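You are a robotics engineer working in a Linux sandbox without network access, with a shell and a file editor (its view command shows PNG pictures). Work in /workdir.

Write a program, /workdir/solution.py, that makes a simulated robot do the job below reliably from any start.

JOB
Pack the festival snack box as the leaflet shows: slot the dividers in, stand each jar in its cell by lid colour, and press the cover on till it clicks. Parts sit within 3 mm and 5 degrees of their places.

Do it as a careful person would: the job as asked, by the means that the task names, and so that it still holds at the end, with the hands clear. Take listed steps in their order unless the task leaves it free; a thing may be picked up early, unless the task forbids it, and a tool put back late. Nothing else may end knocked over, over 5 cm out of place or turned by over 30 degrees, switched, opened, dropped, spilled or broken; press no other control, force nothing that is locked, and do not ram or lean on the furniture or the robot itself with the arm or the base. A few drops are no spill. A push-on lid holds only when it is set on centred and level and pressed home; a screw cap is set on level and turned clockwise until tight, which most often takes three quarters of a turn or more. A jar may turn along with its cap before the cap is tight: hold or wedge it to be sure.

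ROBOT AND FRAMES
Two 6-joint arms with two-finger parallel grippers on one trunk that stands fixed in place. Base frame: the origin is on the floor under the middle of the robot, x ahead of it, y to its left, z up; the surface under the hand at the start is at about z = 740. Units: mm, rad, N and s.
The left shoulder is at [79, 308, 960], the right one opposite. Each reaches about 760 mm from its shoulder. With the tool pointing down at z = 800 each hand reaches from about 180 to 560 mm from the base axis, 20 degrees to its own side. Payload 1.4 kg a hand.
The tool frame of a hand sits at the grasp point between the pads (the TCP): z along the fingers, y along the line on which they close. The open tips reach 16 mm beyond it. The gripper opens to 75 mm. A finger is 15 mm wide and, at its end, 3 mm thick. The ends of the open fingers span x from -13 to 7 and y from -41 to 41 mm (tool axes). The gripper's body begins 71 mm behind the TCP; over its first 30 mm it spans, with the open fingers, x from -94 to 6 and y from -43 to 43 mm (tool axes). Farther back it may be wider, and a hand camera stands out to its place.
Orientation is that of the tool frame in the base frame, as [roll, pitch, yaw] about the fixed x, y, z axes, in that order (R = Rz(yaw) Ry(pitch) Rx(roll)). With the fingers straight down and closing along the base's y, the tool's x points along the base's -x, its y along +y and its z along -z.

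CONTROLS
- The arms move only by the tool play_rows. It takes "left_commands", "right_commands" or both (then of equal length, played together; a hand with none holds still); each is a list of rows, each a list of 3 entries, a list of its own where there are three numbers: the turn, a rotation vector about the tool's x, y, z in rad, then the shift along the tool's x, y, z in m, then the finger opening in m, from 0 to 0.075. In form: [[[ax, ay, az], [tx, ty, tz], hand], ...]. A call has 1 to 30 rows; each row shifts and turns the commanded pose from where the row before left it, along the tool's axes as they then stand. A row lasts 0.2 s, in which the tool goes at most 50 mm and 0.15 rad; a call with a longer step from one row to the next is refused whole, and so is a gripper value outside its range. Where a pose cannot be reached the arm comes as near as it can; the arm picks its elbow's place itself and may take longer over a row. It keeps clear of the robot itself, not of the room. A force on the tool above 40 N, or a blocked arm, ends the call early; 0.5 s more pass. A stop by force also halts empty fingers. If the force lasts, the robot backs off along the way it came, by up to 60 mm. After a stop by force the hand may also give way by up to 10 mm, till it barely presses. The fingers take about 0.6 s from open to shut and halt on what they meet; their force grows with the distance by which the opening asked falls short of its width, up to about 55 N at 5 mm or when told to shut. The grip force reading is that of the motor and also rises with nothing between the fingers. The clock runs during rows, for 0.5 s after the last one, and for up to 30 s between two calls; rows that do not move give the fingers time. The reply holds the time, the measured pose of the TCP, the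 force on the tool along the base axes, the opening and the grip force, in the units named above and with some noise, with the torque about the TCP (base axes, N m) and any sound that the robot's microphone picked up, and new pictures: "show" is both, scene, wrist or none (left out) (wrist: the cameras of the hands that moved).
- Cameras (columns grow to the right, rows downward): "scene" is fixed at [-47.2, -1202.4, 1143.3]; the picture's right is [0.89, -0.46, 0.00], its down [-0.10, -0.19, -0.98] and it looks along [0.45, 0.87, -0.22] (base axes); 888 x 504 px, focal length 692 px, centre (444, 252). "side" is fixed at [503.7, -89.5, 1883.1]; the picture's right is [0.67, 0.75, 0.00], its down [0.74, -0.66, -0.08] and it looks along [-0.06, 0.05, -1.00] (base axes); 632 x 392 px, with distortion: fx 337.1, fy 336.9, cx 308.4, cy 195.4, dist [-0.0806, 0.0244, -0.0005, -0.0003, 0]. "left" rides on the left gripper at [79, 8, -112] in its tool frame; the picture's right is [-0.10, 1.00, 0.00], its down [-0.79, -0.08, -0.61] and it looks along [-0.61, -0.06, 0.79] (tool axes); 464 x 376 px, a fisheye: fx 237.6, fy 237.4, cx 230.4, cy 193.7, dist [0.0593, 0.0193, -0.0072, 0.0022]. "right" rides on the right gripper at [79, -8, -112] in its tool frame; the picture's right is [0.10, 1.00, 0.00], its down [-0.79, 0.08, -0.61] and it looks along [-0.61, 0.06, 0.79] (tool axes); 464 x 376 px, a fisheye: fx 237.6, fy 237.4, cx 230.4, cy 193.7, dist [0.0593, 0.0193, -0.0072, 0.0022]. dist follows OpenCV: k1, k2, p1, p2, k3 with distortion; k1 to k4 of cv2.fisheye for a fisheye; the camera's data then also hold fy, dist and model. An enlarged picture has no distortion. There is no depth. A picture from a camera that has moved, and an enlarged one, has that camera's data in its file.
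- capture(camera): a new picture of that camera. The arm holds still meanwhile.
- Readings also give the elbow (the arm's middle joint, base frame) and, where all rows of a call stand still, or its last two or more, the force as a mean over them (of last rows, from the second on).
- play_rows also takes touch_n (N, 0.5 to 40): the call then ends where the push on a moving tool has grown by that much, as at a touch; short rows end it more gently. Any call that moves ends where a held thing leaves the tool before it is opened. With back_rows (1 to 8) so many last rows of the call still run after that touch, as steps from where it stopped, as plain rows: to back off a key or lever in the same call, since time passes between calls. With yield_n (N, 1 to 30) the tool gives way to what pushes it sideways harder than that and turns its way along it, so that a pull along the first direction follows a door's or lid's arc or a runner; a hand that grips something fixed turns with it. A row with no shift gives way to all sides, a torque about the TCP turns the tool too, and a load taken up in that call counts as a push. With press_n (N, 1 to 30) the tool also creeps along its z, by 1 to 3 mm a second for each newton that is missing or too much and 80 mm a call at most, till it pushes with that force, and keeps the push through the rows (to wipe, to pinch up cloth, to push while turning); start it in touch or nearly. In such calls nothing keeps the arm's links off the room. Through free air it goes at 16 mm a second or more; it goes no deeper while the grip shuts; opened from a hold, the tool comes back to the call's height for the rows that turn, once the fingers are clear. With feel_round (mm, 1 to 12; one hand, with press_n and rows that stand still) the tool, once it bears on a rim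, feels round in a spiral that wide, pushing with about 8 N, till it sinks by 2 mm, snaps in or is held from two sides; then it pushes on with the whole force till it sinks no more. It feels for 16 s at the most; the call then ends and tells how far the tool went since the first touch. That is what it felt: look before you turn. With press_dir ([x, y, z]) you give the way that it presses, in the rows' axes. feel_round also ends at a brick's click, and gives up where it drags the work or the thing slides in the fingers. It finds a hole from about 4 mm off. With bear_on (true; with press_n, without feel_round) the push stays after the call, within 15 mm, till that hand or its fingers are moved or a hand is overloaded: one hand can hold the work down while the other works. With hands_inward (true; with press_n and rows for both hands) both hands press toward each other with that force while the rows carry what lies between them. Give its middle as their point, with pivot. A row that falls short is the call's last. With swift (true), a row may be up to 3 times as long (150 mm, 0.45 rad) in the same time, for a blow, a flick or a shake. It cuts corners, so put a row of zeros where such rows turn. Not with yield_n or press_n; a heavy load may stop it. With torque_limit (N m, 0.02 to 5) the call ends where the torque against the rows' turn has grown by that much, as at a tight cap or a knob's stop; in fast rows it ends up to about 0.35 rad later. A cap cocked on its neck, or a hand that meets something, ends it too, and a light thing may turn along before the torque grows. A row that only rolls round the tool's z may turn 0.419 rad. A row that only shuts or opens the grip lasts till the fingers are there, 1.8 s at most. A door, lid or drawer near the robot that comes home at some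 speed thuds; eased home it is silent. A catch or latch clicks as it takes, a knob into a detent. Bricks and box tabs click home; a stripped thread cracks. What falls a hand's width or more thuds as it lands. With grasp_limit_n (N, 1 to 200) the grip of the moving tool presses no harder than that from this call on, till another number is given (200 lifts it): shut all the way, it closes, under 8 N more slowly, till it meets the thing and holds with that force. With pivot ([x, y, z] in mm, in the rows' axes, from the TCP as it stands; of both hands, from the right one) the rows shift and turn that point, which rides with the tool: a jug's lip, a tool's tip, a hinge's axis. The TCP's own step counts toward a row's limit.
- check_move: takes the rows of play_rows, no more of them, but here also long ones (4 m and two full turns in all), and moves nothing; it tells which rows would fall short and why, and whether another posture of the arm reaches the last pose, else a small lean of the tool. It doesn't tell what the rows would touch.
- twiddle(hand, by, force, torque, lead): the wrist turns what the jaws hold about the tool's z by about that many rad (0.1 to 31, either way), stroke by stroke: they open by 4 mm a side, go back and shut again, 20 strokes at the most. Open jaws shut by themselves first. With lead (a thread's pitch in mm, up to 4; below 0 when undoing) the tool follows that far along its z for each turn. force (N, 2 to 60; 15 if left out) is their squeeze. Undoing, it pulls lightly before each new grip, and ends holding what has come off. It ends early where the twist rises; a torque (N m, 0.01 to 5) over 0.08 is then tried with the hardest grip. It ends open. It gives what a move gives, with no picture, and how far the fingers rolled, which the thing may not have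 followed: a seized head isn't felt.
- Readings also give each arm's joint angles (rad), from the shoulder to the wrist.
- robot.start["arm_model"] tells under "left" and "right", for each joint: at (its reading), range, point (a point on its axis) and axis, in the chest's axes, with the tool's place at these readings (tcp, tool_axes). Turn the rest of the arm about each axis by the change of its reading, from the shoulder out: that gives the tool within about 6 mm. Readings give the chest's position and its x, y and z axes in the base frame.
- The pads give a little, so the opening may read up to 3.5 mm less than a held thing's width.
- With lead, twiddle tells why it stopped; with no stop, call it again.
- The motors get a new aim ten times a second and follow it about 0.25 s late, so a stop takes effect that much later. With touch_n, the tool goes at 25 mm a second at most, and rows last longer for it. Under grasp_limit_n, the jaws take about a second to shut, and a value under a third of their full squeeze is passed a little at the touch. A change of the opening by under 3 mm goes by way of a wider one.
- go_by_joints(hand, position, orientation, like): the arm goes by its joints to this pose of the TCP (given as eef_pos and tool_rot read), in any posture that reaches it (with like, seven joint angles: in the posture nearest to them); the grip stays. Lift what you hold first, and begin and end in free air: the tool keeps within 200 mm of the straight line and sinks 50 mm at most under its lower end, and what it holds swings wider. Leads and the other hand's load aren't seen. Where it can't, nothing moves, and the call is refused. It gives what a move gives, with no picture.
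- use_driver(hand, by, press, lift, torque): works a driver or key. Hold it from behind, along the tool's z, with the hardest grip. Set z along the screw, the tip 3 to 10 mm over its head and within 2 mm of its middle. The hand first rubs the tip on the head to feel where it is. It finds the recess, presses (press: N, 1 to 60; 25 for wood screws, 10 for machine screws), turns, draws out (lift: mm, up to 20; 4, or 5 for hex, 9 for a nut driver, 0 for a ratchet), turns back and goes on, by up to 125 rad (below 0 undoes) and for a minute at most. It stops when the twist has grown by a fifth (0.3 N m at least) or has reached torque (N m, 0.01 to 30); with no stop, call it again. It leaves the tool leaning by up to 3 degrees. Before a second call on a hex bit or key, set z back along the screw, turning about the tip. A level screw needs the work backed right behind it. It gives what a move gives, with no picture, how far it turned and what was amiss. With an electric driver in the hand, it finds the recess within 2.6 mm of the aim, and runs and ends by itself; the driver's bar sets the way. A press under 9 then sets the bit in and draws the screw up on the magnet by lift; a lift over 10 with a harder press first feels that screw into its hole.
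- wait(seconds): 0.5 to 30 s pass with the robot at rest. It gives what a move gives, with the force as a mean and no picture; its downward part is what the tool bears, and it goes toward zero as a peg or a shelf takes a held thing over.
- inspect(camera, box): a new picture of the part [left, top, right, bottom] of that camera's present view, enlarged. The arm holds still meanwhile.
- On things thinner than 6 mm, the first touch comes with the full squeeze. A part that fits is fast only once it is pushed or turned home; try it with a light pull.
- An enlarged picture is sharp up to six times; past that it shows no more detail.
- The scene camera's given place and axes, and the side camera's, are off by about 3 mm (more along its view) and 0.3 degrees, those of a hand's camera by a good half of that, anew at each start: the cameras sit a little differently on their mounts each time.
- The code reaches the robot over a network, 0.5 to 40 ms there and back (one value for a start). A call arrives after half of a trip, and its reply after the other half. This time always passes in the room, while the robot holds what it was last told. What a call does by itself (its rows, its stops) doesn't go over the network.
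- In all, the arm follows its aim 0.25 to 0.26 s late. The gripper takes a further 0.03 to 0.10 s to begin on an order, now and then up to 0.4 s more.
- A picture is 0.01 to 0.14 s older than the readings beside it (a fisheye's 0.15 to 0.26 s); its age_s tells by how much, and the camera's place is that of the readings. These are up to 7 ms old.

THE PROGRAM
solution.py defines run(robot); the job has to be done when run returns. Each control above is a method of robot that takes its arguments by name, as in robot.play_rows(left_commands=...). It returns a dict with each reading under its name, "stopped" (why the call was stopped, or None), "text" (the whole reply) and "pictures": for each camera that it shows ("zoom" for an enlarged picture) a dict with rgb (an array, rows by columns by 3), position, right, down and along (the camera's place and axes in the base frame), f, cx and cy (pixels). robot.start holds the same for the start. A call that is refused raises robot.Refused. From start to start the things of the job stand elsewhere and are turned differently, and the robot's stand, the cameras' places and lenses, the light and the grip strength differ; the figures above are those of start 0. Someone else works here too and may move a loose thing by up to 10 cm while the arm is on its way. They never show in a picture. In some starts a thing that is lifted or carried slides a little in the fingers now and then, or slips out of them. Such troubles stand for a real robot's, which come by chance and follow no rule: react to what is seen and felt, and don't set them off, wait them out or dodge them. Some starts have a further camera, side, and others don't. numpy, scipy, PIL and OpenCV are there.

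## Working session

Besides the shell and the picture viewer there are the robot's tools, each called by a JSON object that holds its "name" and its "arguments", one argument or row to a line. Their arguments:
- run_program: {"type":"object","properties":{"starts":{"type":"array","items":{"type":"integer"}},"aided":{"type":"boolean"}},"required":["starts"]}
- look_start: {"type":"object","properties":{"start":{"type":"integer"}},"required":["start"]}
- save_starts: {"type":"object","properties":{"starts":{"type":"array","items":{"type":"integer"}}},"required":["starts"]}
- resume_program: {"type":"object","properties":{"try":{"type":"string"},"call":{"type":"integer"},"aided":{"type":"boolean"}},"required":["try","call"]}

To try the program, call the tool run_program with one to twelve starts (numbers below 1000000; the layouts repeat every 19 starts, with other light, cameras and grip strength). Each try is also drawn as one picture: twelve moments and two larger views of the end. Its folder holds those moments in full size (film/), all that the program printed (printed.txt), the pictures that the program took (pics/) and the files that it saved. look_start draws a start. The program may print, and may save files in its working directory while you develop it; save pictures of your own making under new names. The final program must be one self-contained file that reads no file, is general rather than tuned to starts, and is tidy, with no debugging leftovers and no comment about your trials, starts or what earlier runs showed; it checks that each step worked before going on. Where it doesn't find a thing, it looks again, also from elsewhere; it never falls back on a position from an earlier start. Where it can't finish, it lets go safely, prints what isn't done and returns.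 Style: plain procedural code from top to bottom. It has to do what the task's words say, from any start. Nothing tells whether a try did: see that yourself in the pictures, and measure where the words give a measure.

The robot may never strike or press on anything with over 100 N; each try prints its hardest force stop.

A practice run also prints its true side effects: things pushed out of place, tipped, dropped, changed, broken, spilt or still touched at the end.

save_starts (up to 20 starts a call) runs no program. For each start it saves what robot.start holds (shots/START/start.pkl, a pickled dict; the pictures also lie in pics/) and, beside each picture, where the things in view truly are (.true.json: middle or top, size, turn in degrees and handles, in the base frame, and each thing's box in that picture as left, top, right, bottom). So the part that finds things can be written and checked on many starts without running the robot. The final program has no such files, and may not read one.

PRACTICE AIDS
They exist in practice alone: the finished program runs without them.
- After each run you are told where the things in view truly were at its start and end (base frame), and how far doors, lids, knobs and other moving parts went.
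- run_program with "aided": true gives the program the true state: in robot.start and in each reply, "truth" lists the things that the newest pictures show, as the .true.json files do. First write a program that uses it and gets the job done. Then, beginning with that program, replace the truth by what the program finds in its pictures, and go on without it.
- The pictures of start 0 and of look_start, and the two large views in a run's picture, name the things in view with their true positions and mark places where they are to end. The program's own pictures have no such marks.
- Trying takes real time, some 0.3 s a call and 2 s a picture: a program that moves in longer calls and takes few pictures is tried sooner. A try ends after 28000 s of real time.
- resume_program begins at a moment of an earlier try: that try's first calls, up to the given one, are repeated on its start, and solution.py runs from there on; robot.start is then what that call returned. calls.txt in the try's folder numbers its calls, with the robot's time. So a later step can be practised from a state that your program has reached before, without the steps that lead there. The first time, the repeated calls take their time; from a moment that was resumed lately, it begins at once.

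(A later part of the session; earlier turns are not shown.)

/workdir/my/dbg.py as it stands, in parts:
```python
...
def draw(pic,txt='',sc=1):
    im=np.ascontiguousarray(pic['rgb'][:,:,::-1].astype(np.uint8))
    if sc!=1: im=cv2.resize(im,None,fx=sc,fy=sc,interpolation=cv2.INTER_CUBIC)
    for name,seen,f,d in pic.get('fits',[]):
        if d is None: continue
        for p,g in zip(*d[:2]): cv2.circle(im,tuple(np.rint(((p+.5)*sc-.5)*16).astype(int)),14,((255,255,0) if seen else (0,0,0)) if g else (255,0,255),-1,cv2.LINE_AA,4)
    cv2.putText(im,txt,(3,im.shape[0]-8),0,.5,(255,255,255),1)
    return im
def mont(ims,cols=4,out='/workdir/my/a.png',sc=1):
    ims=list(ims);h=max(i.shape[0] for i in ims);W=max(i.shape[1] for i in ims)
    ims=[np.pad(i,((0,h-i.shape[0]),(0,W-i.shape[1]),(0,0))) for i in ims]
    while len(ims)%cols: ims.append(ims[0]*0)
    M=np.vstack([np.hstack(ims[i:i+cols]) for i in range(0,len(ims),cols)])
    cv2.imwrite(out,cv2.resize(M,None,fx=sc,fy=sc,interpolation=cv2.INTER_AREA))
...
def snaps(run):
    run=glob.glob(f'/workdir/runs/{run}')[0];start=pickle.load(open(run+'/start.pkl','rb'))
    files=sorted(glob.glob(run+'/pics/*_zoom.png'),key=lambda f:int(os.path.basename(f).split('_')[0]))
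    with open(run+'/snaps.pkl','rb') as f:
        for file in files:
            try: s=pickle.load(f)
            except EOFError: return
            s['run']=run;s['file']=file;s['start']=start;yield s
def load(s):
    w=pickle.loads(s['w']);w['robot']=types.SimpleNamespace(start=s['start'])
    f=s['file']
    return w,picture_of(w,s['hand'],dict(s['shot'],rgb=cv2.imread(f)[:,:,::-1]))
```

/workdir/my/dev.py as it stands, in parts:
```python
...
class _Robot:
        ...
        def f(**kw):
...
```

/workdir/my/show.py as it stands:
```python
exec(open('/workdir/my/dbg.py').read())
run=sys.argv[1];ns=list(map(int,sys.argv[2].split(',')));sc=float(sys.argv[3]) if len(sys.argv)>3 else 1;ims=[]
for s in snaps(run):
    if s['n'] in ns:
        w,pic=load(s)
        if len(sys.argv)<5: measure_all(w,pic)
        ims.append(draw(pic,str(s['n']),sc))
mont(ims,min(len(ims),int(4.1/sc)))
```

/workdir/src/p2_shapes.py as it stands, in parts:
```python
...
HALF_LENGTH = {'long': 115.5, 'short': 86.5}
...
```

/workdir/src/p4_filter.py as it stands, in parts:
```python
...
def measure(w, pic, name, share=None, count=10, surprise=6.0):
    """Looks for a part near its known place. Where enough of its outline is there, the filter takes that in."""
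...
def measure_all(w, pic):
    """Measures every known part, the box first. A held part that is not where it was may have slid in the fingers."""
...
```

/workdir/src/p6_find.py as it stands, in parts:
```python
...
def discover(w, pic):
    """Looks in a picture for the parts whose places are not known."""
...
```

{"name": "run_program", "arguments": {
  "starts": [0,7],
  "aided": true
}}

```text
start 0: the program crashed; ended at 634 s after 224 calls; force stops 0; side effects: none; picture: runs/023_start0/film.png
truly, at the start (base frame, mm): long divider middle [392.0, 0.0, 766.0], turned -90.0 degrees; long divider middle [430.0, 0.0, 766.0], turned -90.0 degrees; short divider middle [382.0, 280.0, 766.0], turned -90.0 degrees; short divider middle [417.0, 280.0, 766.0], turned -90.0 degrees; short divider middle [452.0, 280.0, 766.0], turned -90.0 degrees; boondi jar middle [512.0, -325.0, 778.0], turned -90.0 degrees; laddu jar middle [680.0, -200.0, 778.0], turned 146.0 degrees; murukku jar middle [422.0, -250.0, 778.0], turned -90.0 degrees; chegodi jar middle [602.0, -325.0, 778.0], turned -90.0 degrees; murukku jar middle [512.0, -175.0, 778.0], turned -90.0 degrees; chegodi jar middle [447.0, -407.0, 778.0], turned 117.0 degrees; chegodi jar middle [670.0, -281.0, 778.0], turned -43.0 degrees; murukku jar middle [539.0, -391.0, 778.0], turned 131.0 degrees; chegodi jar middle [422.0, -175.0, 778.0], turned -90.0 degrees; murukku jar middle [697.0, -365.0, 778.0], turned 57.0 degrees; laddu jar middle [422.0, -325.0, 778.0], turned -90.0 degrees
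truly, at the end (base frame, mm): long divider middle [594.0, 13.0, 787.0], turned -90.0 degrees; long divider middle [600.0, 79.0, 780.0], turned -94.0 degrees; short divider middle [382.0, 280.0, 766.0], turned -90.0 degrees; short divider middle [417.0, 280.0, 766.0], turned -90.0 degrees; short divider middle [452.0, 280.0, 766.0], turned -90.0 degrees; boondi jar middle [512.0, -325.0, 778.0], turned -90.0 degrees; laddu jar middle [680.0, -200.0, 778.0], turned 146.0 degrees; murukku jar middle [422.0, -250.0, 778.0], turned -90.0 degrees; chegodi jar middle [602.0, -325.0, 778.0], turned -90.0 degrees; murukku jar middle [512.0, -175.0, 778.0], turned -90.0 degrees; chegodi jar middle [447.0, -407.0, 778.0], turned 117.0 degrees; chegodi jar middle [670.0, -281.0, 778.0], turned -43.0 degrees; murukku jar middle [539.0, -391.0, 778.0], turned 131.0 degrees; chegodi jar middle [422.0, -175.0, 778.0], turned -90.0 degrees; murukku jar middle [697.0, -365.0, 778.0], turned 57.0 degrees; laddu jar middle [422.0, -325.0, 778.0], turned -90.0 degrees
dev abort

start 7: the program ran to its end; ended at 1152 s after 434 calls; force stops 0; side effects: none; picture: runs/023_start7/film.png
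truly, at the start (base frame, mm): long divider middle [342.0, 200.0, 766.0], turned -90.0 degrees; long divider middle [380.0, 200.0, 766.0], turned -90.0 degrees; short divider middle [332.0, 480.0, 766.0], turned -90.0 degrees; short divider middle [367.0, 480.0, 766.0], turned -90.0 degrees; short divider middle [402.0, 480.0, 766.0], turned -90.0 degrees; boondi jar middle [462.0, -125.0, 778.0], turned -90.0 degrees; laddu jar middle [552.0, 25.0, 778.0], turned -90.0 degrees; murukku jar middle [372.0, -50.0, 778.0], turned -90.0 degrees; chegodi jar middle [636.0, -132.0, 778.0], turned -28.0 degrees; murukku jar middle [466.0, 42.0, 778.0], turned 10.0 degrees; chegodi jar middle [356.0, -225.0, 778.0], turned 26.0 degrees; chegodi jar middle [578.0, -43.0, 778.0], turned 152.0 degrees; murukku jar middle [444.0, -223.0, 778.0], turned -124.0 degrees; chegodi jar middle [367.0, 12.0, 778.0], turned -9.0 degrees; murukku jar middle [561.0, -152.0, 778.0], turned -100.0 degrees; laddu jar middle [381.0, -136.0, 778.0], turned 88.0 degrees
truly, at the end (base frame, mm): long divider middle [546.0, 200.0, 770.0], turned 90.0 degrees; long divider middle [488.0, 200.0, 770.0], turned -90.0 degrees; short divider middle [517.0, 142.0, 770.0], turned 180.0 degrees; short divider middle [517.0, 200.0, 770.0], turned 180.0 degrees; short divider middle [517.0, 258.0, 770.0], turned 180.0 degrees; boondi jar middle [460.0, 114.0, 782.0], turned -75.0 degrees; laddu jar middle [460.0, 171.0, 782.0], turned -106.0 degrees; murukku jar middle [517.0, 288.0, 782.0], turned -45.0 degrees; chegodi jar middle [459.0, 289.0, 782.0], turned 16.0 degrees; murukku jar middle [575.0, 170.0, 782.0], turned -6.0 degrees; chegodi jar middle [516.0, 231.0, 782.0], turned 115.0 degrees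; chegodi jar middle [517.0, 172.0, 782.0], turned -148.0 degrees; murukku jar middle [459.0, 229.0, 782.0], turned -19.0 degrees; chegodi jar middle [575.0, 111.0, 782.0], turned -9.0 degrees; murukku jar middle [517.0, 113.0, 782.0], turned -100.0 degrees; laddu jar middle [575.0, 230.0, 782.0], turned 103.0 degrees
The box is packed and its cover has clicked.
```

```bash
cd /workdir; grep -v "discover \[\] rejected \[\]" runs/023_start0/trace.txt | awk '$1>=30 && $1<=110' | cut -c1-230
```

```text
30 move r 21 [ 190. -500.  980.] err [ 0.4 -2.8 -1.1] [-0.8  0.2  0.2] F [ 0. -2.  1.] w 74.9
31 move l 14 [400. 260. 953.] err [ 5.5 -2.2 -0.2] [-0.2 -1.3  0. ] F [-4.  1. -1.] w 74.9
32 discover [('short 2', [450.0, 277.0]), ('short 3', [415.0, 277.0]), ('short 4', [380.0, 277.0]), ('cover 17', [578.0, 286.0])] rejected [] 2.6
32 look l box:0.85/153
33 move l 6 [511. 261. 947.] err [0.1 1.  0.3] [-0.  -0.2 -0.2] F [-4.  0. -1.] w 74.9
34 look l box:0.76/192 red13!:0.10/30/z4
35 move l 17 [190. 500. 980.] err [-2.5  3.5 -1.3] [ 0.8  0.8 -0.4] F [2. 2. 1.] w 74.9
36 move r 22 [487. -40. 938.] err [0.8 0.9 0.9] [ 0.6 -0.2  0. ] F [-4. -3. -2.] w 74.9
37 discover [] rejected [('red 13', 0.57, 12)] 0.2
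37 look r box:0.74/395 red13!:0.57/21/z4
38 move r 22 [ 190. -500.  980.] err [-1.7 -0.6 -1. ] [-0.3  0.4  0. ] F [ 2. -2.  2.] w 74.9
39 move l 13 [475. 409. 952.] err [-0.1 -2.5 -0.2] [-0.1 -0.  -0.1] F [-5. -1. -2.] w 74.9
40 look l 
41 move l 13 [190. 500. 980.] err [-0.1  1.5 -1.1] [ 0.2 -0.1 -0.3] F [2. 2. 2.] w 74.9
42 move r 14 [ 504. -474.  945.] err [ 0.3  3.3 -1.1] [ 0.5 -0.2 -0. ] F [-6.  2. -2.] w 74.9
43 look r 
44 move r 16 [ 420. -273.  945.] err [ 1.9  0.3 -1.2] [ 0.3 -0.2 -0.1] F [4. 0. 1.] w 74.9
45 look r box:0.84/207 short4!:0.41/54 short3!:0.40/60 red13!:0.29/28/z3 red13!:0.17/23/z4
46 move r 7 [ 410. -394.  945.] err [-0.7 -2.  -1. ] [-0.3  0.2  0.2] F [ 3. -0.  1.] w 74.9
47 discover [] rejected [('red 13', 0.47, 9)] 0.2
47 look r box:0.87/111 red13!:0.47/19/z4
48 move r 8 [ 555. -389.  938.] err [ 0.2 -0.4  1.8] [-0.3 -0.2 -0.1] F [-6.  1. -1.] w 74.9
49 look r box:0.82/198 cover17!:0.17/92 red13!:0.27/26 red13!:0.33/36
50 move r 7 [ 559. -272.  933.] err [ 1.2  1.2 -4. ] [0.2 0.1 0. ] F [6. 0. 1.] w 74.9
51 look r box:0.92/236 long0!:0.15/53 red13!:0.19/26 red13!:0.12/32 red13!:0.19/31
52 move r 12 [379. -63. 945.] err [ 1.2 -0.  -1. ] [-0.1 -0.2  0.1] F [3. 2. 0.] w 74.9
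53 look r box:0.81/209 short3!:0.38/90
55 move r 28 [ 190. -500.  980.] err [ 0.5  0.3 -0.5] [-0.  -0.1  0.1] F [ 2. -2. -0.] w 74.9
56 move l 14 [373. 228. 945.] err [ 0.1 -1.4  0.8] [-0.3 -0.3 -0.1] F [-2.  0. -0.] w 74.9
57 look l box:0.86/138 red13!:0.26/31/z3
58 move l 8 [514. 226. 945.] err [0.3 1.9 1.7] [ 0.1 -0.  -0.2] F [-4.  0. -2.] w 74.9
59 look l box:0.82/115 red13!:0.35/37/z4 red13!:0.35/26 red13!:0.13/39
60 move l 18 [190. 500. 980.] err [-0.5  0.4  0.1] [ 0.4 -0.  -0.2] F [1. 1. 1.] w 74.9
61 move r 26 [517. -85. 933.] err [3.8 2.8 2.3] [ 0.5 -1.2 -0.1] F [-3. -1. -2.] w 74.9
62 look r box:0.81/370 red13!:0.34/38/z4 red13!:0.31/39/z4
63 move r 26 [ 190. -500.  980.] err [-0.4  0.8 -1. ] [ 0.4 -0.  -0. ] F [ 2. -2.  1.] w 74.9
64 move l 14 [471. 372. 945.] err [-0.1 -1.9 -1.2] [-0.2 -0.2 -0.1] F [-4. -1. -2.] w 74.9
65 look l 
66 move l 14 [190. 500. 980.] err [-1.   1.3  0.6] [-0.   0.2  0.2] F [2. 3. 1.] w 74.9
67 move r 16 [ 487. -513.  942.] err [ 7.3 -2.   1. ] [-0.6 -1.7 -0. ] F [-5.  3. -1.] w 74.9
68 look r box:0.82/33
69 move r 14 [ 435. -209.  951.] err [ 0.5 -1.6 -0.9] [-0.4 -0.3  0.1] F [3. 0. 1.] w 74.9
70 look r box:0.70/167
71 move r 7 [ 445. -338.  951.] err [-0.4 -1.2  3. ] [-0.5 -0.4  0.5] F [-3.  1. -1.] w 74.9
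72 look r long0!:0.00/12
73 move r 7 [ 565. -291.  933.] err [-0.4  1.3  0.8] [ 0.2 -0.2  0.5] F [-5. -1. -2.] w 74.9
74 look r 
75 move r 7 [ 552. -168.  933.] err [-0.7  1.2  1.1] [-0.1 -0.2  0.3] F [-4. -2. -0.] w 74.9
76 look r box:0.78/167 red13!:0.28/39/z3 red13!:0.18/39/z4
77 move r 12 [358.  -1. 951.] err [-1.6  1.  -1.7] [ 0.   0.3 -0.1] F [4. 3. 1.] w 74.9
78 look r box:0.77/262 red13!:0.17/23/z4 red13!:0.21/28/z5
79 move r 21 [ 190. -500.  980.] err [ 2.5 -1.5 -0.5] [-0.4 -0.3 -0.2] F [ 1. -1.  2.] w 74.9
80 move l 21 [386. 287. 950.] err [ 0.1 -1.2  0.1] [-0.2 -0.2 -0.2] F [-2.  0. -1.] w 74.9
81 look l box:0.91/187 red13!:0.13/31 red13!:0.17/30
82 move l 7 [517. 291. 947.] err [ 0.8  0.2 -0.6] [ 0.2  0.4 -0.2] F [-5.  0. -1.] w 74.9
83 look l box:0.82/202 red13!:0.17/24 red13!:0.15/27 red13!:0.27/26/z4 red13!:0.37/30
84 move l 21 [190. 500. 980.] err [-0.2  0.9 -1. ] [ 0.1 -0.3  0.3] F [1. 2. 1.] w 74.9
85 move r 23 [463.   9. 929.] err [1.4 0.3 0.5] [ 0.3 -0.2  0.2] F [-4. -4. -1.] w 74.9
86 look r box:0.71/401 red13!:0.45/38
87 move r 23 [ 190. -500.  980.] err [-0.3  3.1  0.2] [ 0.2 -0.  -0.2] F [ 0. -1.  2.] w 74.9
88 move l 17 [461. 431. 950.] err [-0.  -1.  -0.2] [-0.2 -0.2 -0.2] F [-4. -1. -0.] w 74.9
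89 look l box:0.86/114
90 move l 17 [190. 500. 980.] err [ 0.1  2.3 -0.3] [ 0.1 -0.3  0.2] F [1. 1. 1.] w 74.9
91 move r 15 [ 526. -440.  942.] err [ 2.2  2.4 -0.2] [-0.  -0.2  0.2] F [-2.  0. -1.] w 74.9
92 look r 
92 ==== PACK long [29.  0.] box [562.5  -5.1] -0.26
92 == TAKE long 0 left [426. -40. 779.] cost 8.7 lean 0 0.09 tilt 40 heading -90 t 262.5
93 move r 15 [ 190. -500.  980.] err [ 0.7 -0.5 -1.2] [-0.3 -0.3 -0. ] F [ 2. -1.  1.] w 74.9
95 move l 38 [426. -40. 834.] err [ 0.6 -1.3  2.2] [-0.2 -0.5 -0.3] F [1. 0. 1.] w 74.9
96 look l box:0.84/126 long0:0.56/156 red13!:0.18/22 | at [-136.6  -60.4   14. ] tilt[0. 0.]
97 move l 8 [426. -40. 779.] err [ 0.7 -1.6  3. ] [-0.1 -0.5  0.1] F [ 1. -1.  1.] w 20.2
98 look l box:0.79/115 long0:0.56/178 green7!:0.00/13 red13!:0.28/18 red13!:0.12/26 red13!:0.08/25 red13!:0.04/27 | at [-136.6  -60.4   14. ] tilt[0. 0.]
99 move l 5 [426. -40. 779.] err [0.8 0.6 2.2] [ 0.  -0.2  0.3] F [-0. -0.  1.] w 20.2
99 settle l True 1 [2.4 4.1] [1.1 2.2]
100 gap 0.0 2.2 55.0 moved [-0.3 -0.1 -0.1]
101 move l 23 [589.  20. 829.] err [2.7 0.7 0.9] [ 0.1 -0.3  0.4] F [ 6. -2.  0.] w 2.2
102 move r 20 [421. -91. 951.] err [0.7 0.  0.4] [ 0.  -0.6 -0.1] F [ 0. -1.  1.] w 74.9
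103 discover [('red 13', [416.0, -181.0])] rejected [] 0.2
103 look l box:0.84/335 long0:0.79/67 green7!:0.59/39 green12!:0.44/18 red13!:0.36/36 | at [28.1  3.5 64.4] tilt[ 0.  -4.7] off[ 0.3  3.5 46.5] pad[18.9 -0.4 19.7]
104 look r box:0.84/239 long0:0.60/172 cover17!:0.39/101 | at [28.   2.6 62.8] tilt[ 0.1 -5. ] off[ 0.2  2.6 44.9] pad[19.8 -0.5 21.1]
105 settle l True 1 [3.1 3.1] [1.1 1.3]
106 look l box:0.81/321 long0:0.82/68 green12!:0.48/21 | at [26.1 -1.3 60.8] tilt[ 0.4 -5.5] off[-1.6 -1.2 42.8] pad[19.9 -0.5 21.2]
107 look r box:0.75/197 long0:0.61/132 cover17!:0.39/98 | at [26.1 -1.4 60.6] tilt[ 0.4 -5.5] off[-1.6 -1.3 42.7] pad[20.  -0.5 21.3]
```

```bash
cd /workdir; grep -E "== TAKE|PUT|TAKE ->|FORGET|FAILED|STOP|HEARD|press|CHECK|END|PLAN" runs/023_start7/trace.txt | cut -c1-330
```

```text
35 == TAKE long 0 left [346. 222. 780.] cost 0.7 lean 0 0 tilt 0 heading -90 t 107.1
58 PUT long 0 True off (np.float64(0.4), array([-0.1,  0.4, -0.4]))
58 == TAKE long 1 left [383. 222. 780.] cost 0.5 lean 0 0 tilt 0 heading -90 t 168.9
77 PUT long 1 True off (np.float64(0.2), array([-0.1, -0.1, -0.3]))
77 == TAKE short 4 left [336. 481. 780.] cost 0.3 lean 0 0 tilt 11 heading 90 t 223.3
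104 PUT short 4 True off (np.float64(0.1), array([-0. , -0. , -0.2]))
104 == TAKE short 3 left [371. 482. 780.] cost 0.1 lean 0 0 tilt 6 heading 90 t 297.6
129 PUT short 3 True off (np.float64(0.3), array([-0.3,  0. , -0.1]))
129 == TAKE short 2 left [406. 482. 780.] cost 0.1 lean 0 0 tilt 6 heading 90 t 362.5
135 FORGET cover 17 [533.9 492.5 752. ]
149 PUT short 2 True off (np.float64(0.2), array([-0.2, -0.1, -0.1]))
149 == TAKE blue 16 left [491. -59. 804.] cost 1.3 lean 0 0 tilt 29 heading -45 t 420.2
163 PUT blue 16 True off (np.float64(1.0), array([-0.6,  0.8,  0. ]))
163 == TAKE yellow 6 left [ 381. -131.  804.] cost 0.8 lean 0 0 tilt 23 heading -45 t 464.9
179 PUT yellow 6 True off (np.float64(1.2), array([-0.8,  0.9,  0. ]))
179 == TAKE green 12 left [466.  46. 804.] cost 0.7 lean 0 0 tilt 23 heading -30 t 504.5
200 PUT green 12 True off (np.float64(0.4), array([ 0.3, -0.2,  0. ]))
200 == TAKE red 8 left [368.  17. 804.] cost 1.0 lean 0 0 tilt 23 heading -45 t 565.4
224 PUT red 8 True off (np.float64(1.3), array([-0.5, -1.3,  0. ]))
224 == TAKE green 7 left [374. -47. 804.] cost 0.1 lean 0 0 tilt 6 heading -45 t 633.2
239 PUT green 7 True off (np.float64(1.1), array([-0.8,  0.7,  0. ]))
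239 == TAKE red 11 left [ 356. -218.  803.] cost 1.8 lean 0 0 tilt 34 heading -60 t 674.9
253 PUT red 11 True off (np.float64(1.8), array([-0.8,  1.6,  0. ]))
253 == TAKE red 13 left [576. -38. 803.] cost 2.4 lean 0 0 tilt 40 heading -30 t 710.4
269 PUT red 13 True off (np.float64(1.1), array([-0.8,  0.8,  0. ]))
269 == TAKE green 9 right [ 559. -153.  803.] cost 2.2 lean 0 0 tilt 40 heading 45 t 746.5
290 PUT green 9 False off (np.float64(2.5), array([1.9, 1.5, 0. ]))
290 == TAKE green 9 left [520. 117. 808.] cost 0.3 lean 0 0 tilt 11 heading -45 t 799.2
305 PUT green 9 True off (np.float64(0.1), array([-0.1,  0. ,  0. ]))
305 == TAKE red 10 right [ 633. -131.  803.] cost 1.6 lean 0 0 STOPOVER [-160. -120.    0.][0.  0.  0.3] tilt 34 heading 15 t 834.2
321 PUT red 10 False off (np.float64(1.3), array([-1.2,  0.5,  0. ]))
321 == TAKE red 10 left [358.  83. 804.] cost 0.0 lean 0 0 tilt 0 heading -30 t 875.2
340 PUT red 10 True off (np.float64(1.3), array([-0.2,  1.3,  0. ]))
340 == TAKE green 14 left [ 443. -215.  802.] cost 3.3 lean 0 0 tilt 46 heading -60 t 923.7
359 PUT green 14 True off (np.float64(0.7), array([-0.5, -0.6,  0. ]))
359 == TAKE yellow 15 left [551.  29. 804.] cost 1.3 lean 0 0 tilt 29 heading -30 t 965.0
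378 PUT yellow 15 True off (np.float64(0.9), array([ 0.8, -0.2,  0. ]))
378 == TAKE blue 5 right [ 461. -124.  804.] cost 1.2 lean 0 0 tilt 29 heading 30 t 1011.7
392 PUT blue 5 True off (np.float64(1.0), array([0.9, 0.2, 0. ]))
398 CHECK {'long 0': (0.4,), 'long 1': (0.2,), 'short 4': (0.3,), 'short 3': (0.5,), 'short 2': (0.4,), 'blue 16': (0.9,), 'yellow 6': (1.1,), 'green 12': (0.6,), 'red 8': (1.5,), 'green 7': (0.9,), 'red 11': (1.8,), 'red 13': (1.0,), 'green 9': (0.2,), 'red 10': (1.4,), 'green 14': (0.5,), 'yellow 15': (1.0,), 'blue 5': (1.1,)}
398 == TAKE cover 17 left [516. 516. 818.] cost 0.4 lean 0 0 tilt 17 heading 14 t 1064.8
424 press 10 d [ 0.1 -0.4 -1.5] F [-4.1 -1.  10.5]
425 HEARD snap
425 press 17 d [-0.1 -0.  -1.7] F [-6.1  0.2 16.1]
426 press 2 d [-0.2  0.   1.7] F [-5.5  0.9  1.2]
432 PUT cover 17 True off (np.float64(1.1), array([0.5, 0.5, 0.2]))
434 END real 862 cpu 154
```

View /workdir/runs/023_start7/film.png

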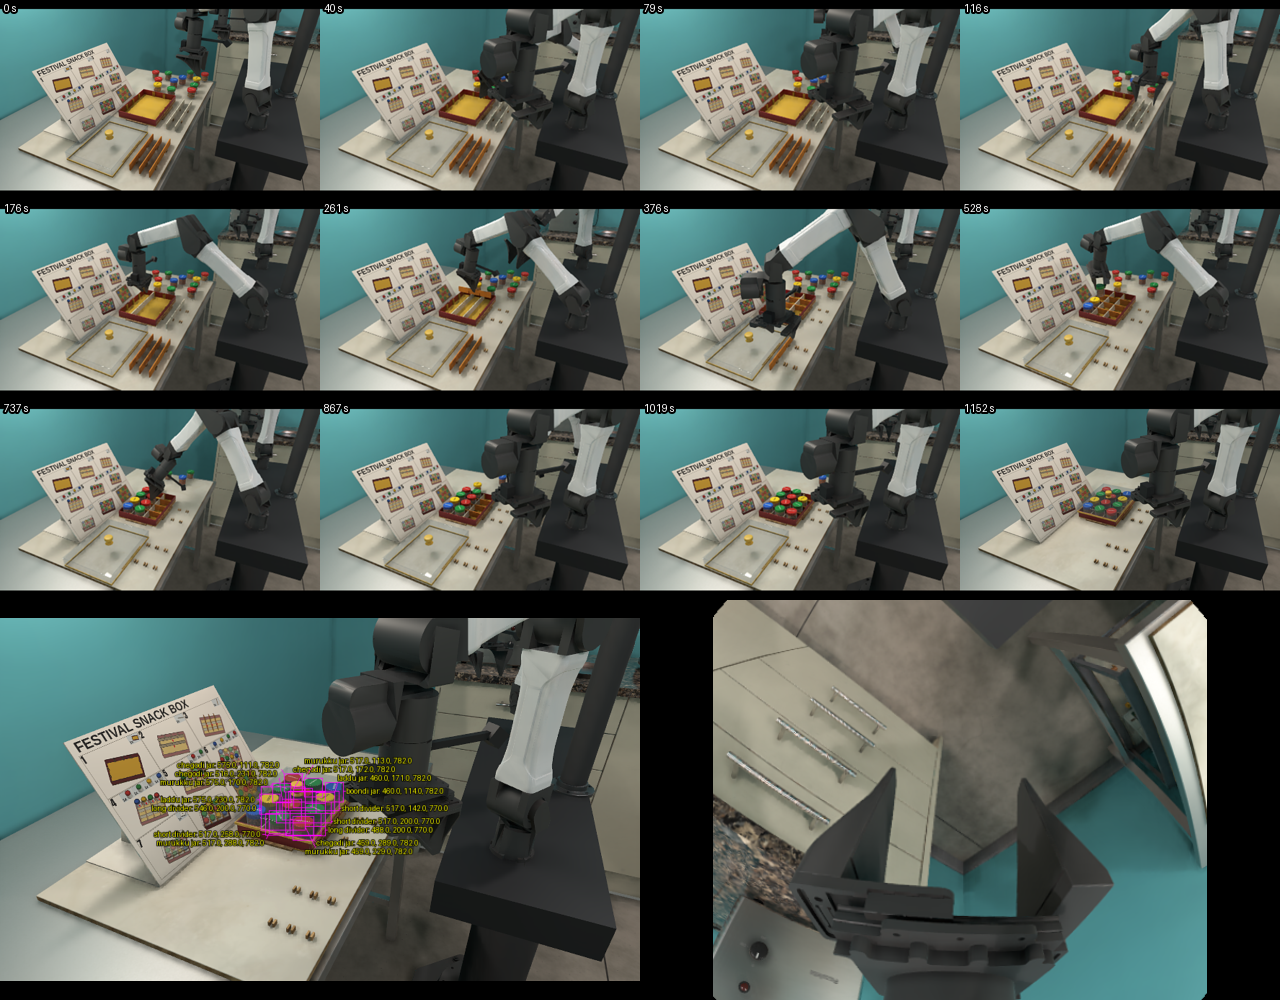

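```bash
cd /workdir; grep -E "discover \[\(|long" runs/023_start0/trace.txt | awk '$1<=60' | cut -c1-260; python3 my/show.py 023_start0 22,29,96 1.3 raw
```

```text
3 discover [('box', [564.0, -15.0])] rejected [] 0.9
21 discover [('long 0', [426.0, -66.0]), ('blue 5', [508.0, -329.0]), ('blue 16', [508.0, -254.0]), ('yellow 6', [418.0, -329.0]), ('yellow 15', [676.0, -204.0]), ('green 7', [418.0, -254.0]), ('green 9', [535.0, -395.0]), ('red 8', [443.0, -411.0])] rejected 
23 discover [('red 10', [598.0, -329.0]), ('green 12', [694.0, -369.0])] rejected [('red 11', 1.0, 14), ('green 14', 0.92, 22)] 4.1
23 look r box:0.91/89 long0!:0.16/45 red11!:1.00/14 red11!:0.28/29/z4 red11!:0.14/29/z4 red11!:0.14/36 green14!:0.92/24 green14!:0.26/23
25 discover [('red 11', [665.0, -285.0])] rejected [('green 14', 0.94, 15)] 4.9
27 discover [('green 14', [507.0, -179.0])] rejected [('red 13', 0.73, 11)] 4.2
29 discover [('long 1', [389.0, -4.0])] rejected [] 3.9
32 discover [('short 2', [450.0, 277.0]), ('short 3', [415.0, 277.0]), ('short 4', [380.0, 277.0]), ('cover 17', [578.0, 286.0])] rejected [] 2.6
51 look r box:0.92/236 long0!:0.15/53 red13!:0.19/26 red13!:0.12/32 red13!:0.19/31
```

```bash
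cd /workdir; cat > my/t.py <<'EOF'
exec(open('/workdir/my/dbg.py').read())
ims=[]
for s in snaps('023_start0'):
    if s['n'] in (21,29,96):
        w,pic=load(s);measure_all(w,pic);discover(w,pic);pic['fits']=[f for f in pic['fits'] if f[0].startswith('long')];print([(f[0],f[1],f[2]['share'],f[2]['marks']) for f in pic['fits']]);ims.append(draw(pic,str(s['n']),1.3))
    if s['n']>96: break
mont(ims,3)
EOF
python3 my/t.py
```

```text
[('long 0', np.True_, np.float64(0.7111111111111111), 180)]
[('long 0', np.True_, np.float64(0.592964824120603), 199), ('long 1', np.True_, np.float64(0.927461139896373), 193)]
[('long 1', np.True_, np.float64(0.7352941176470589), 136), ('long 0', np.True_, np.float64(0.5641025641025641), 156)]
```

View /workdir/my/a.png

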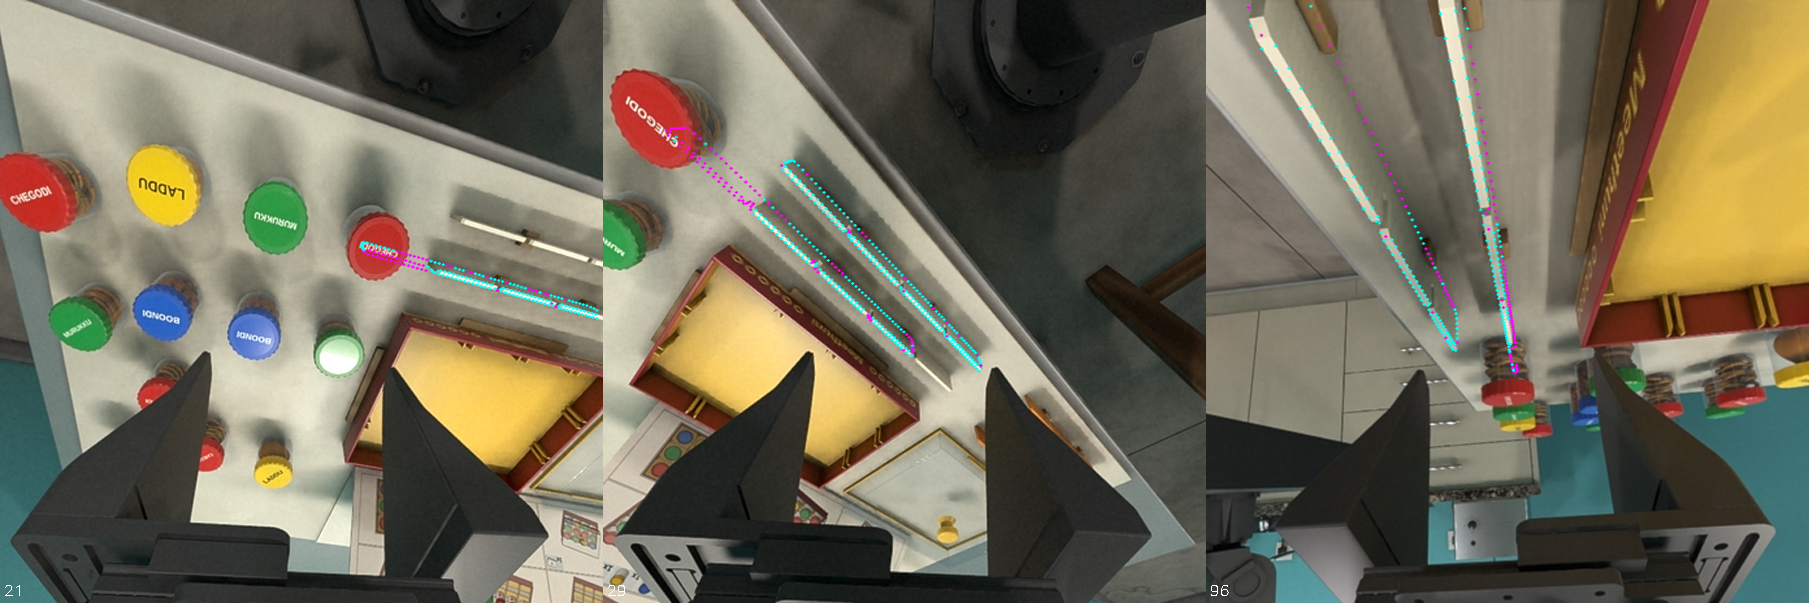

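```bash
cd /workdir; awk '$1>=41 && $1<=45' runs/013_start3/trace.txt | cut -c1-250; awk '$1>=147 && $1<=152' runs/016_start8/trace.txt | cut -c1-250; cat > my/t.py <<'EOF'
exec(open('/workdir/my/dbg.py').read())
ims=[]
for r,ns in (('013_start3',(45,47,49)),('016_start8',(152,154,156))):
  for s in snaps(r):
    if s['n'] in ns:
        w,pic=load(s);ims.append(draw(pic,str(s['n']),1.3));print(s['n'],s['hand'],[t for t in s['truth'] if 'long' in t['name']][:2] if s['n']==ns[0] else '')
mont(ims,3)
EOF
python3 my/t.py
```

```text
41 gap 0.0 1.8 55.3 moved [ 0.9 -0.3 -0.1]
42 STOP stopped in row 10 (right hand): the held thing left the tool; the commanded pose is now the measured one
43 FORGET long 0 [297.2  -0.4 752. ]
44 move r 11 [277. -15. 955.] err [-0.4 -1.4  1.1] [-0.1  0.1 -0.2] F [-2. -3. -2.] w 74.9
45 discover [] rejected [] 2.0
45 look r box:0.78/295 short2!:0.90/10
147 gap 0.0 2.0 52.1 moved [-0.2 -0.1 -0.1]
148 STOP stopped in row 13 (left hand): the held thing left the tool; the commanded pose is now the measured one
150 FORGET long 0 [399.4  43.2 752. ]
151 move l 16 [368.  57. 951.] err [-0.   0.9 -1. ] [ 0.4  0.5 -0. ] F [ 1. -0. -1.] w 75.1
152 discover [] rejected [] 1.7
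152 look l box:0.74/359
45 right [{'name': 'long divider', 'centre': [314.0, 5.0, 759.0], 'size': [231.0, 3.0, 28.0], 'yaw': -90.0, 'tilt': 68, 'foot_top_z': [752.0, 765.0]}, {'name': 'long divider', 'centre': [330.0, 0.0, 766.0], 'size': [231.0, 3.0, 28.0], 'yaw': -90.0, 'tilt': 0, 'foot_top_z': [752.0, 780.0]}]
47 right 
49 right 
152 left [{'name': 'long divider', 'centre': [496.0, 50.0, 770.0], 'size': [231.0, 3.0, 28.0], 'yaw': -90.0, 'tilt': 0, 'foot_top_z': [756.0, 784.0]}, {'name': 'long divider', 'centre': [353.0, 46.0, 753.0], 'size': [231.0, 3.0, 28.0], 'yaw': -90.0, 'tilt': 90, 'foot_top_z': [752.0, 755.0]}]
154 left 
156 left 
```

View /workdir/my/a.png

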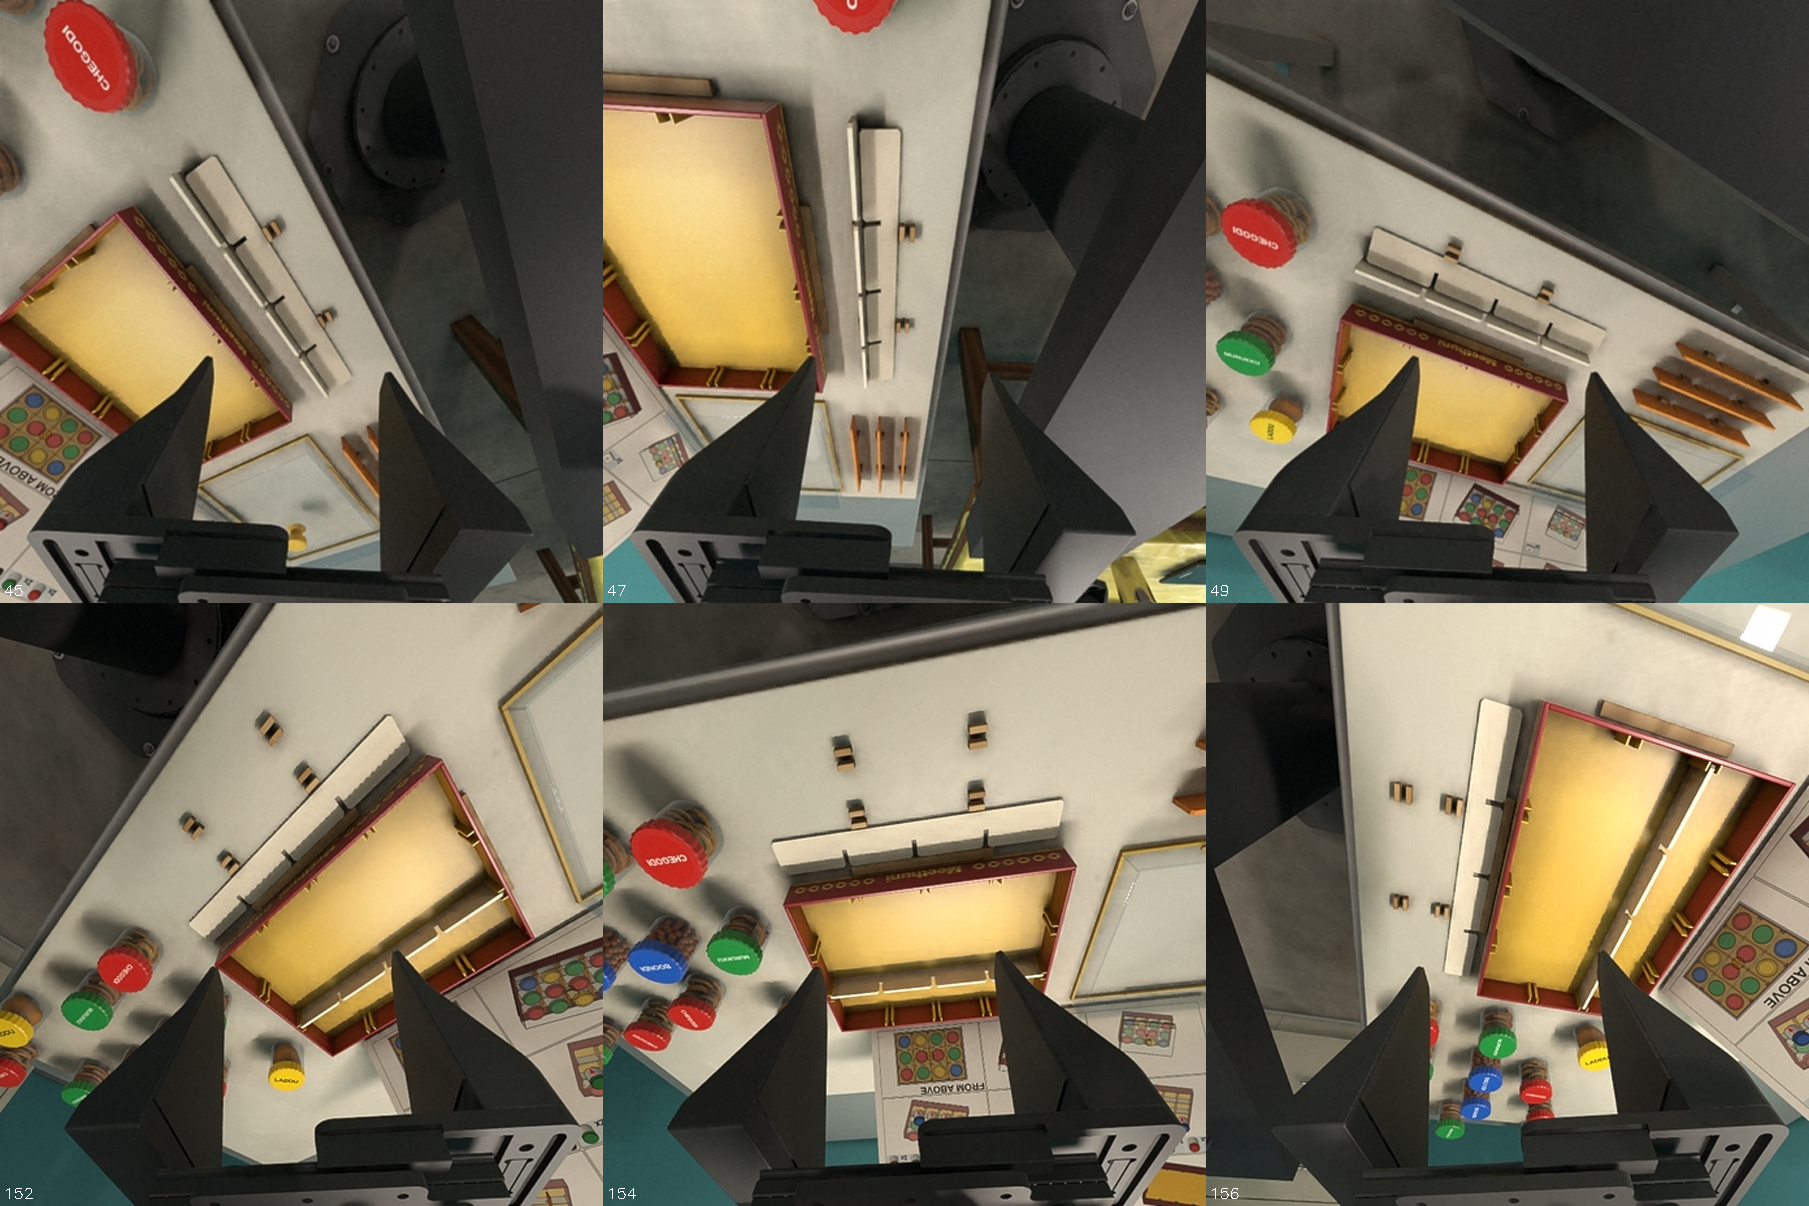

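```bash
cd /workdir; cat > my/t.py <<'EOF'
exec(open('/workdir/my/dbg.py').read())
for r in sys.argv[1:]:
  out=[]
  for s in snaps(r):
    if s['n']>150: break
    w,pic=load(s)
    if 'box' not in w['kind']: continue
    measure(w,pic,'box')
    for n,k in list(w['kind'].items()):
        if k in HALF_LENGTH: measure(w,pic,n)
    for n,ok,f,d in pic.get('fits',[]):
        if ok and n!='box':
            q=np.clip((d[2][:,0]/HALF_LENGTH[w['kind'][n]]*2+2).astype(int),0,3);c=np.bincount(q,minlength=4);g=np.bincount(q,d[1],4)
            wk=((g+1)/(c+1)).min()
            if wk<.4: out.append(f"{s['n']}{n[0]}{n[-1]}{'H' if w['parent'][n] else 'P' if n in w['packed'] else ''} "+','.join(f'{a:.0f}/{b}' for a,b in zip(g,c)))
            else: out.append('.')
  print(r,' '.join(out).replace('. ','.'))
EOF
(python3 my/t.py 023_start0 016_start8 > /tmp/a.txt & python3 my/t.py 023_start7 017_start6 > /tmp/b.txt; wait); cat /tmp/a.txt /tmp/b.txt
```

```text
023_start0 29l0 3/55,37/47,39/45,39/52 ...........45l0 8/52,33/44,30/37,21/28 45l1 37/49,17/31,16/31,13/36 47l0 9/53,30/44,34/42,13/22 .53l0 1/40,41/46,42/45,46/52 ..53s4 0/1,0/0,0/10,22/35 ................70l0 6/52,41/45,33/41,0/1 .78l0 3/52,30/43,38/45,24/56 ..78s3 0/4,30/31,32/34,40/42 .81l1 16/45,37/43,32/45,41/53 ...83l0 0/2,14/15,17/18,33/37 83l1 0/0,1/7,15/27,45/53 ...86l0 0/21,40/44,41/47,47/56 ...96l0 7/38,19/34,34/45,29/40 ..98l1 8/16,27/42,33/47,0/2 ..104l0H 2/56,46/48,17/19,39/49 ..107l0H 5/44,33/36,7/8,36/44 ..114l0H 0/56,42/49,19/23,24/49 .....137l1 1/5,24/36,32/45,36/50 .....144l1 20/53,34/42,20/27,15/26 .....149l0 0/0,10/32,26/46,8/17
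016_start8 .......................................................................138l0 24/37,11/31,0/1,0/0 ......
023_start7 .....................................77s2 0/2,20/30,20/33,38/42 .81s2 0/2,27/29,34/35,39/40 .........................................................................
017_start6 .36l1 36/53,34/44,2/8,0/0 .....43l1 35/53,27/41,6/17,0/0 .............................................98l1P 6/30,26/29,28/28,27/31 ....104l0P 3/4,8/9,6/6,0/2 ............117l1P 8/29,21/29,28/28,27/32 .................135l1P 6/28,22/29,28/28,28/31 ...................
```

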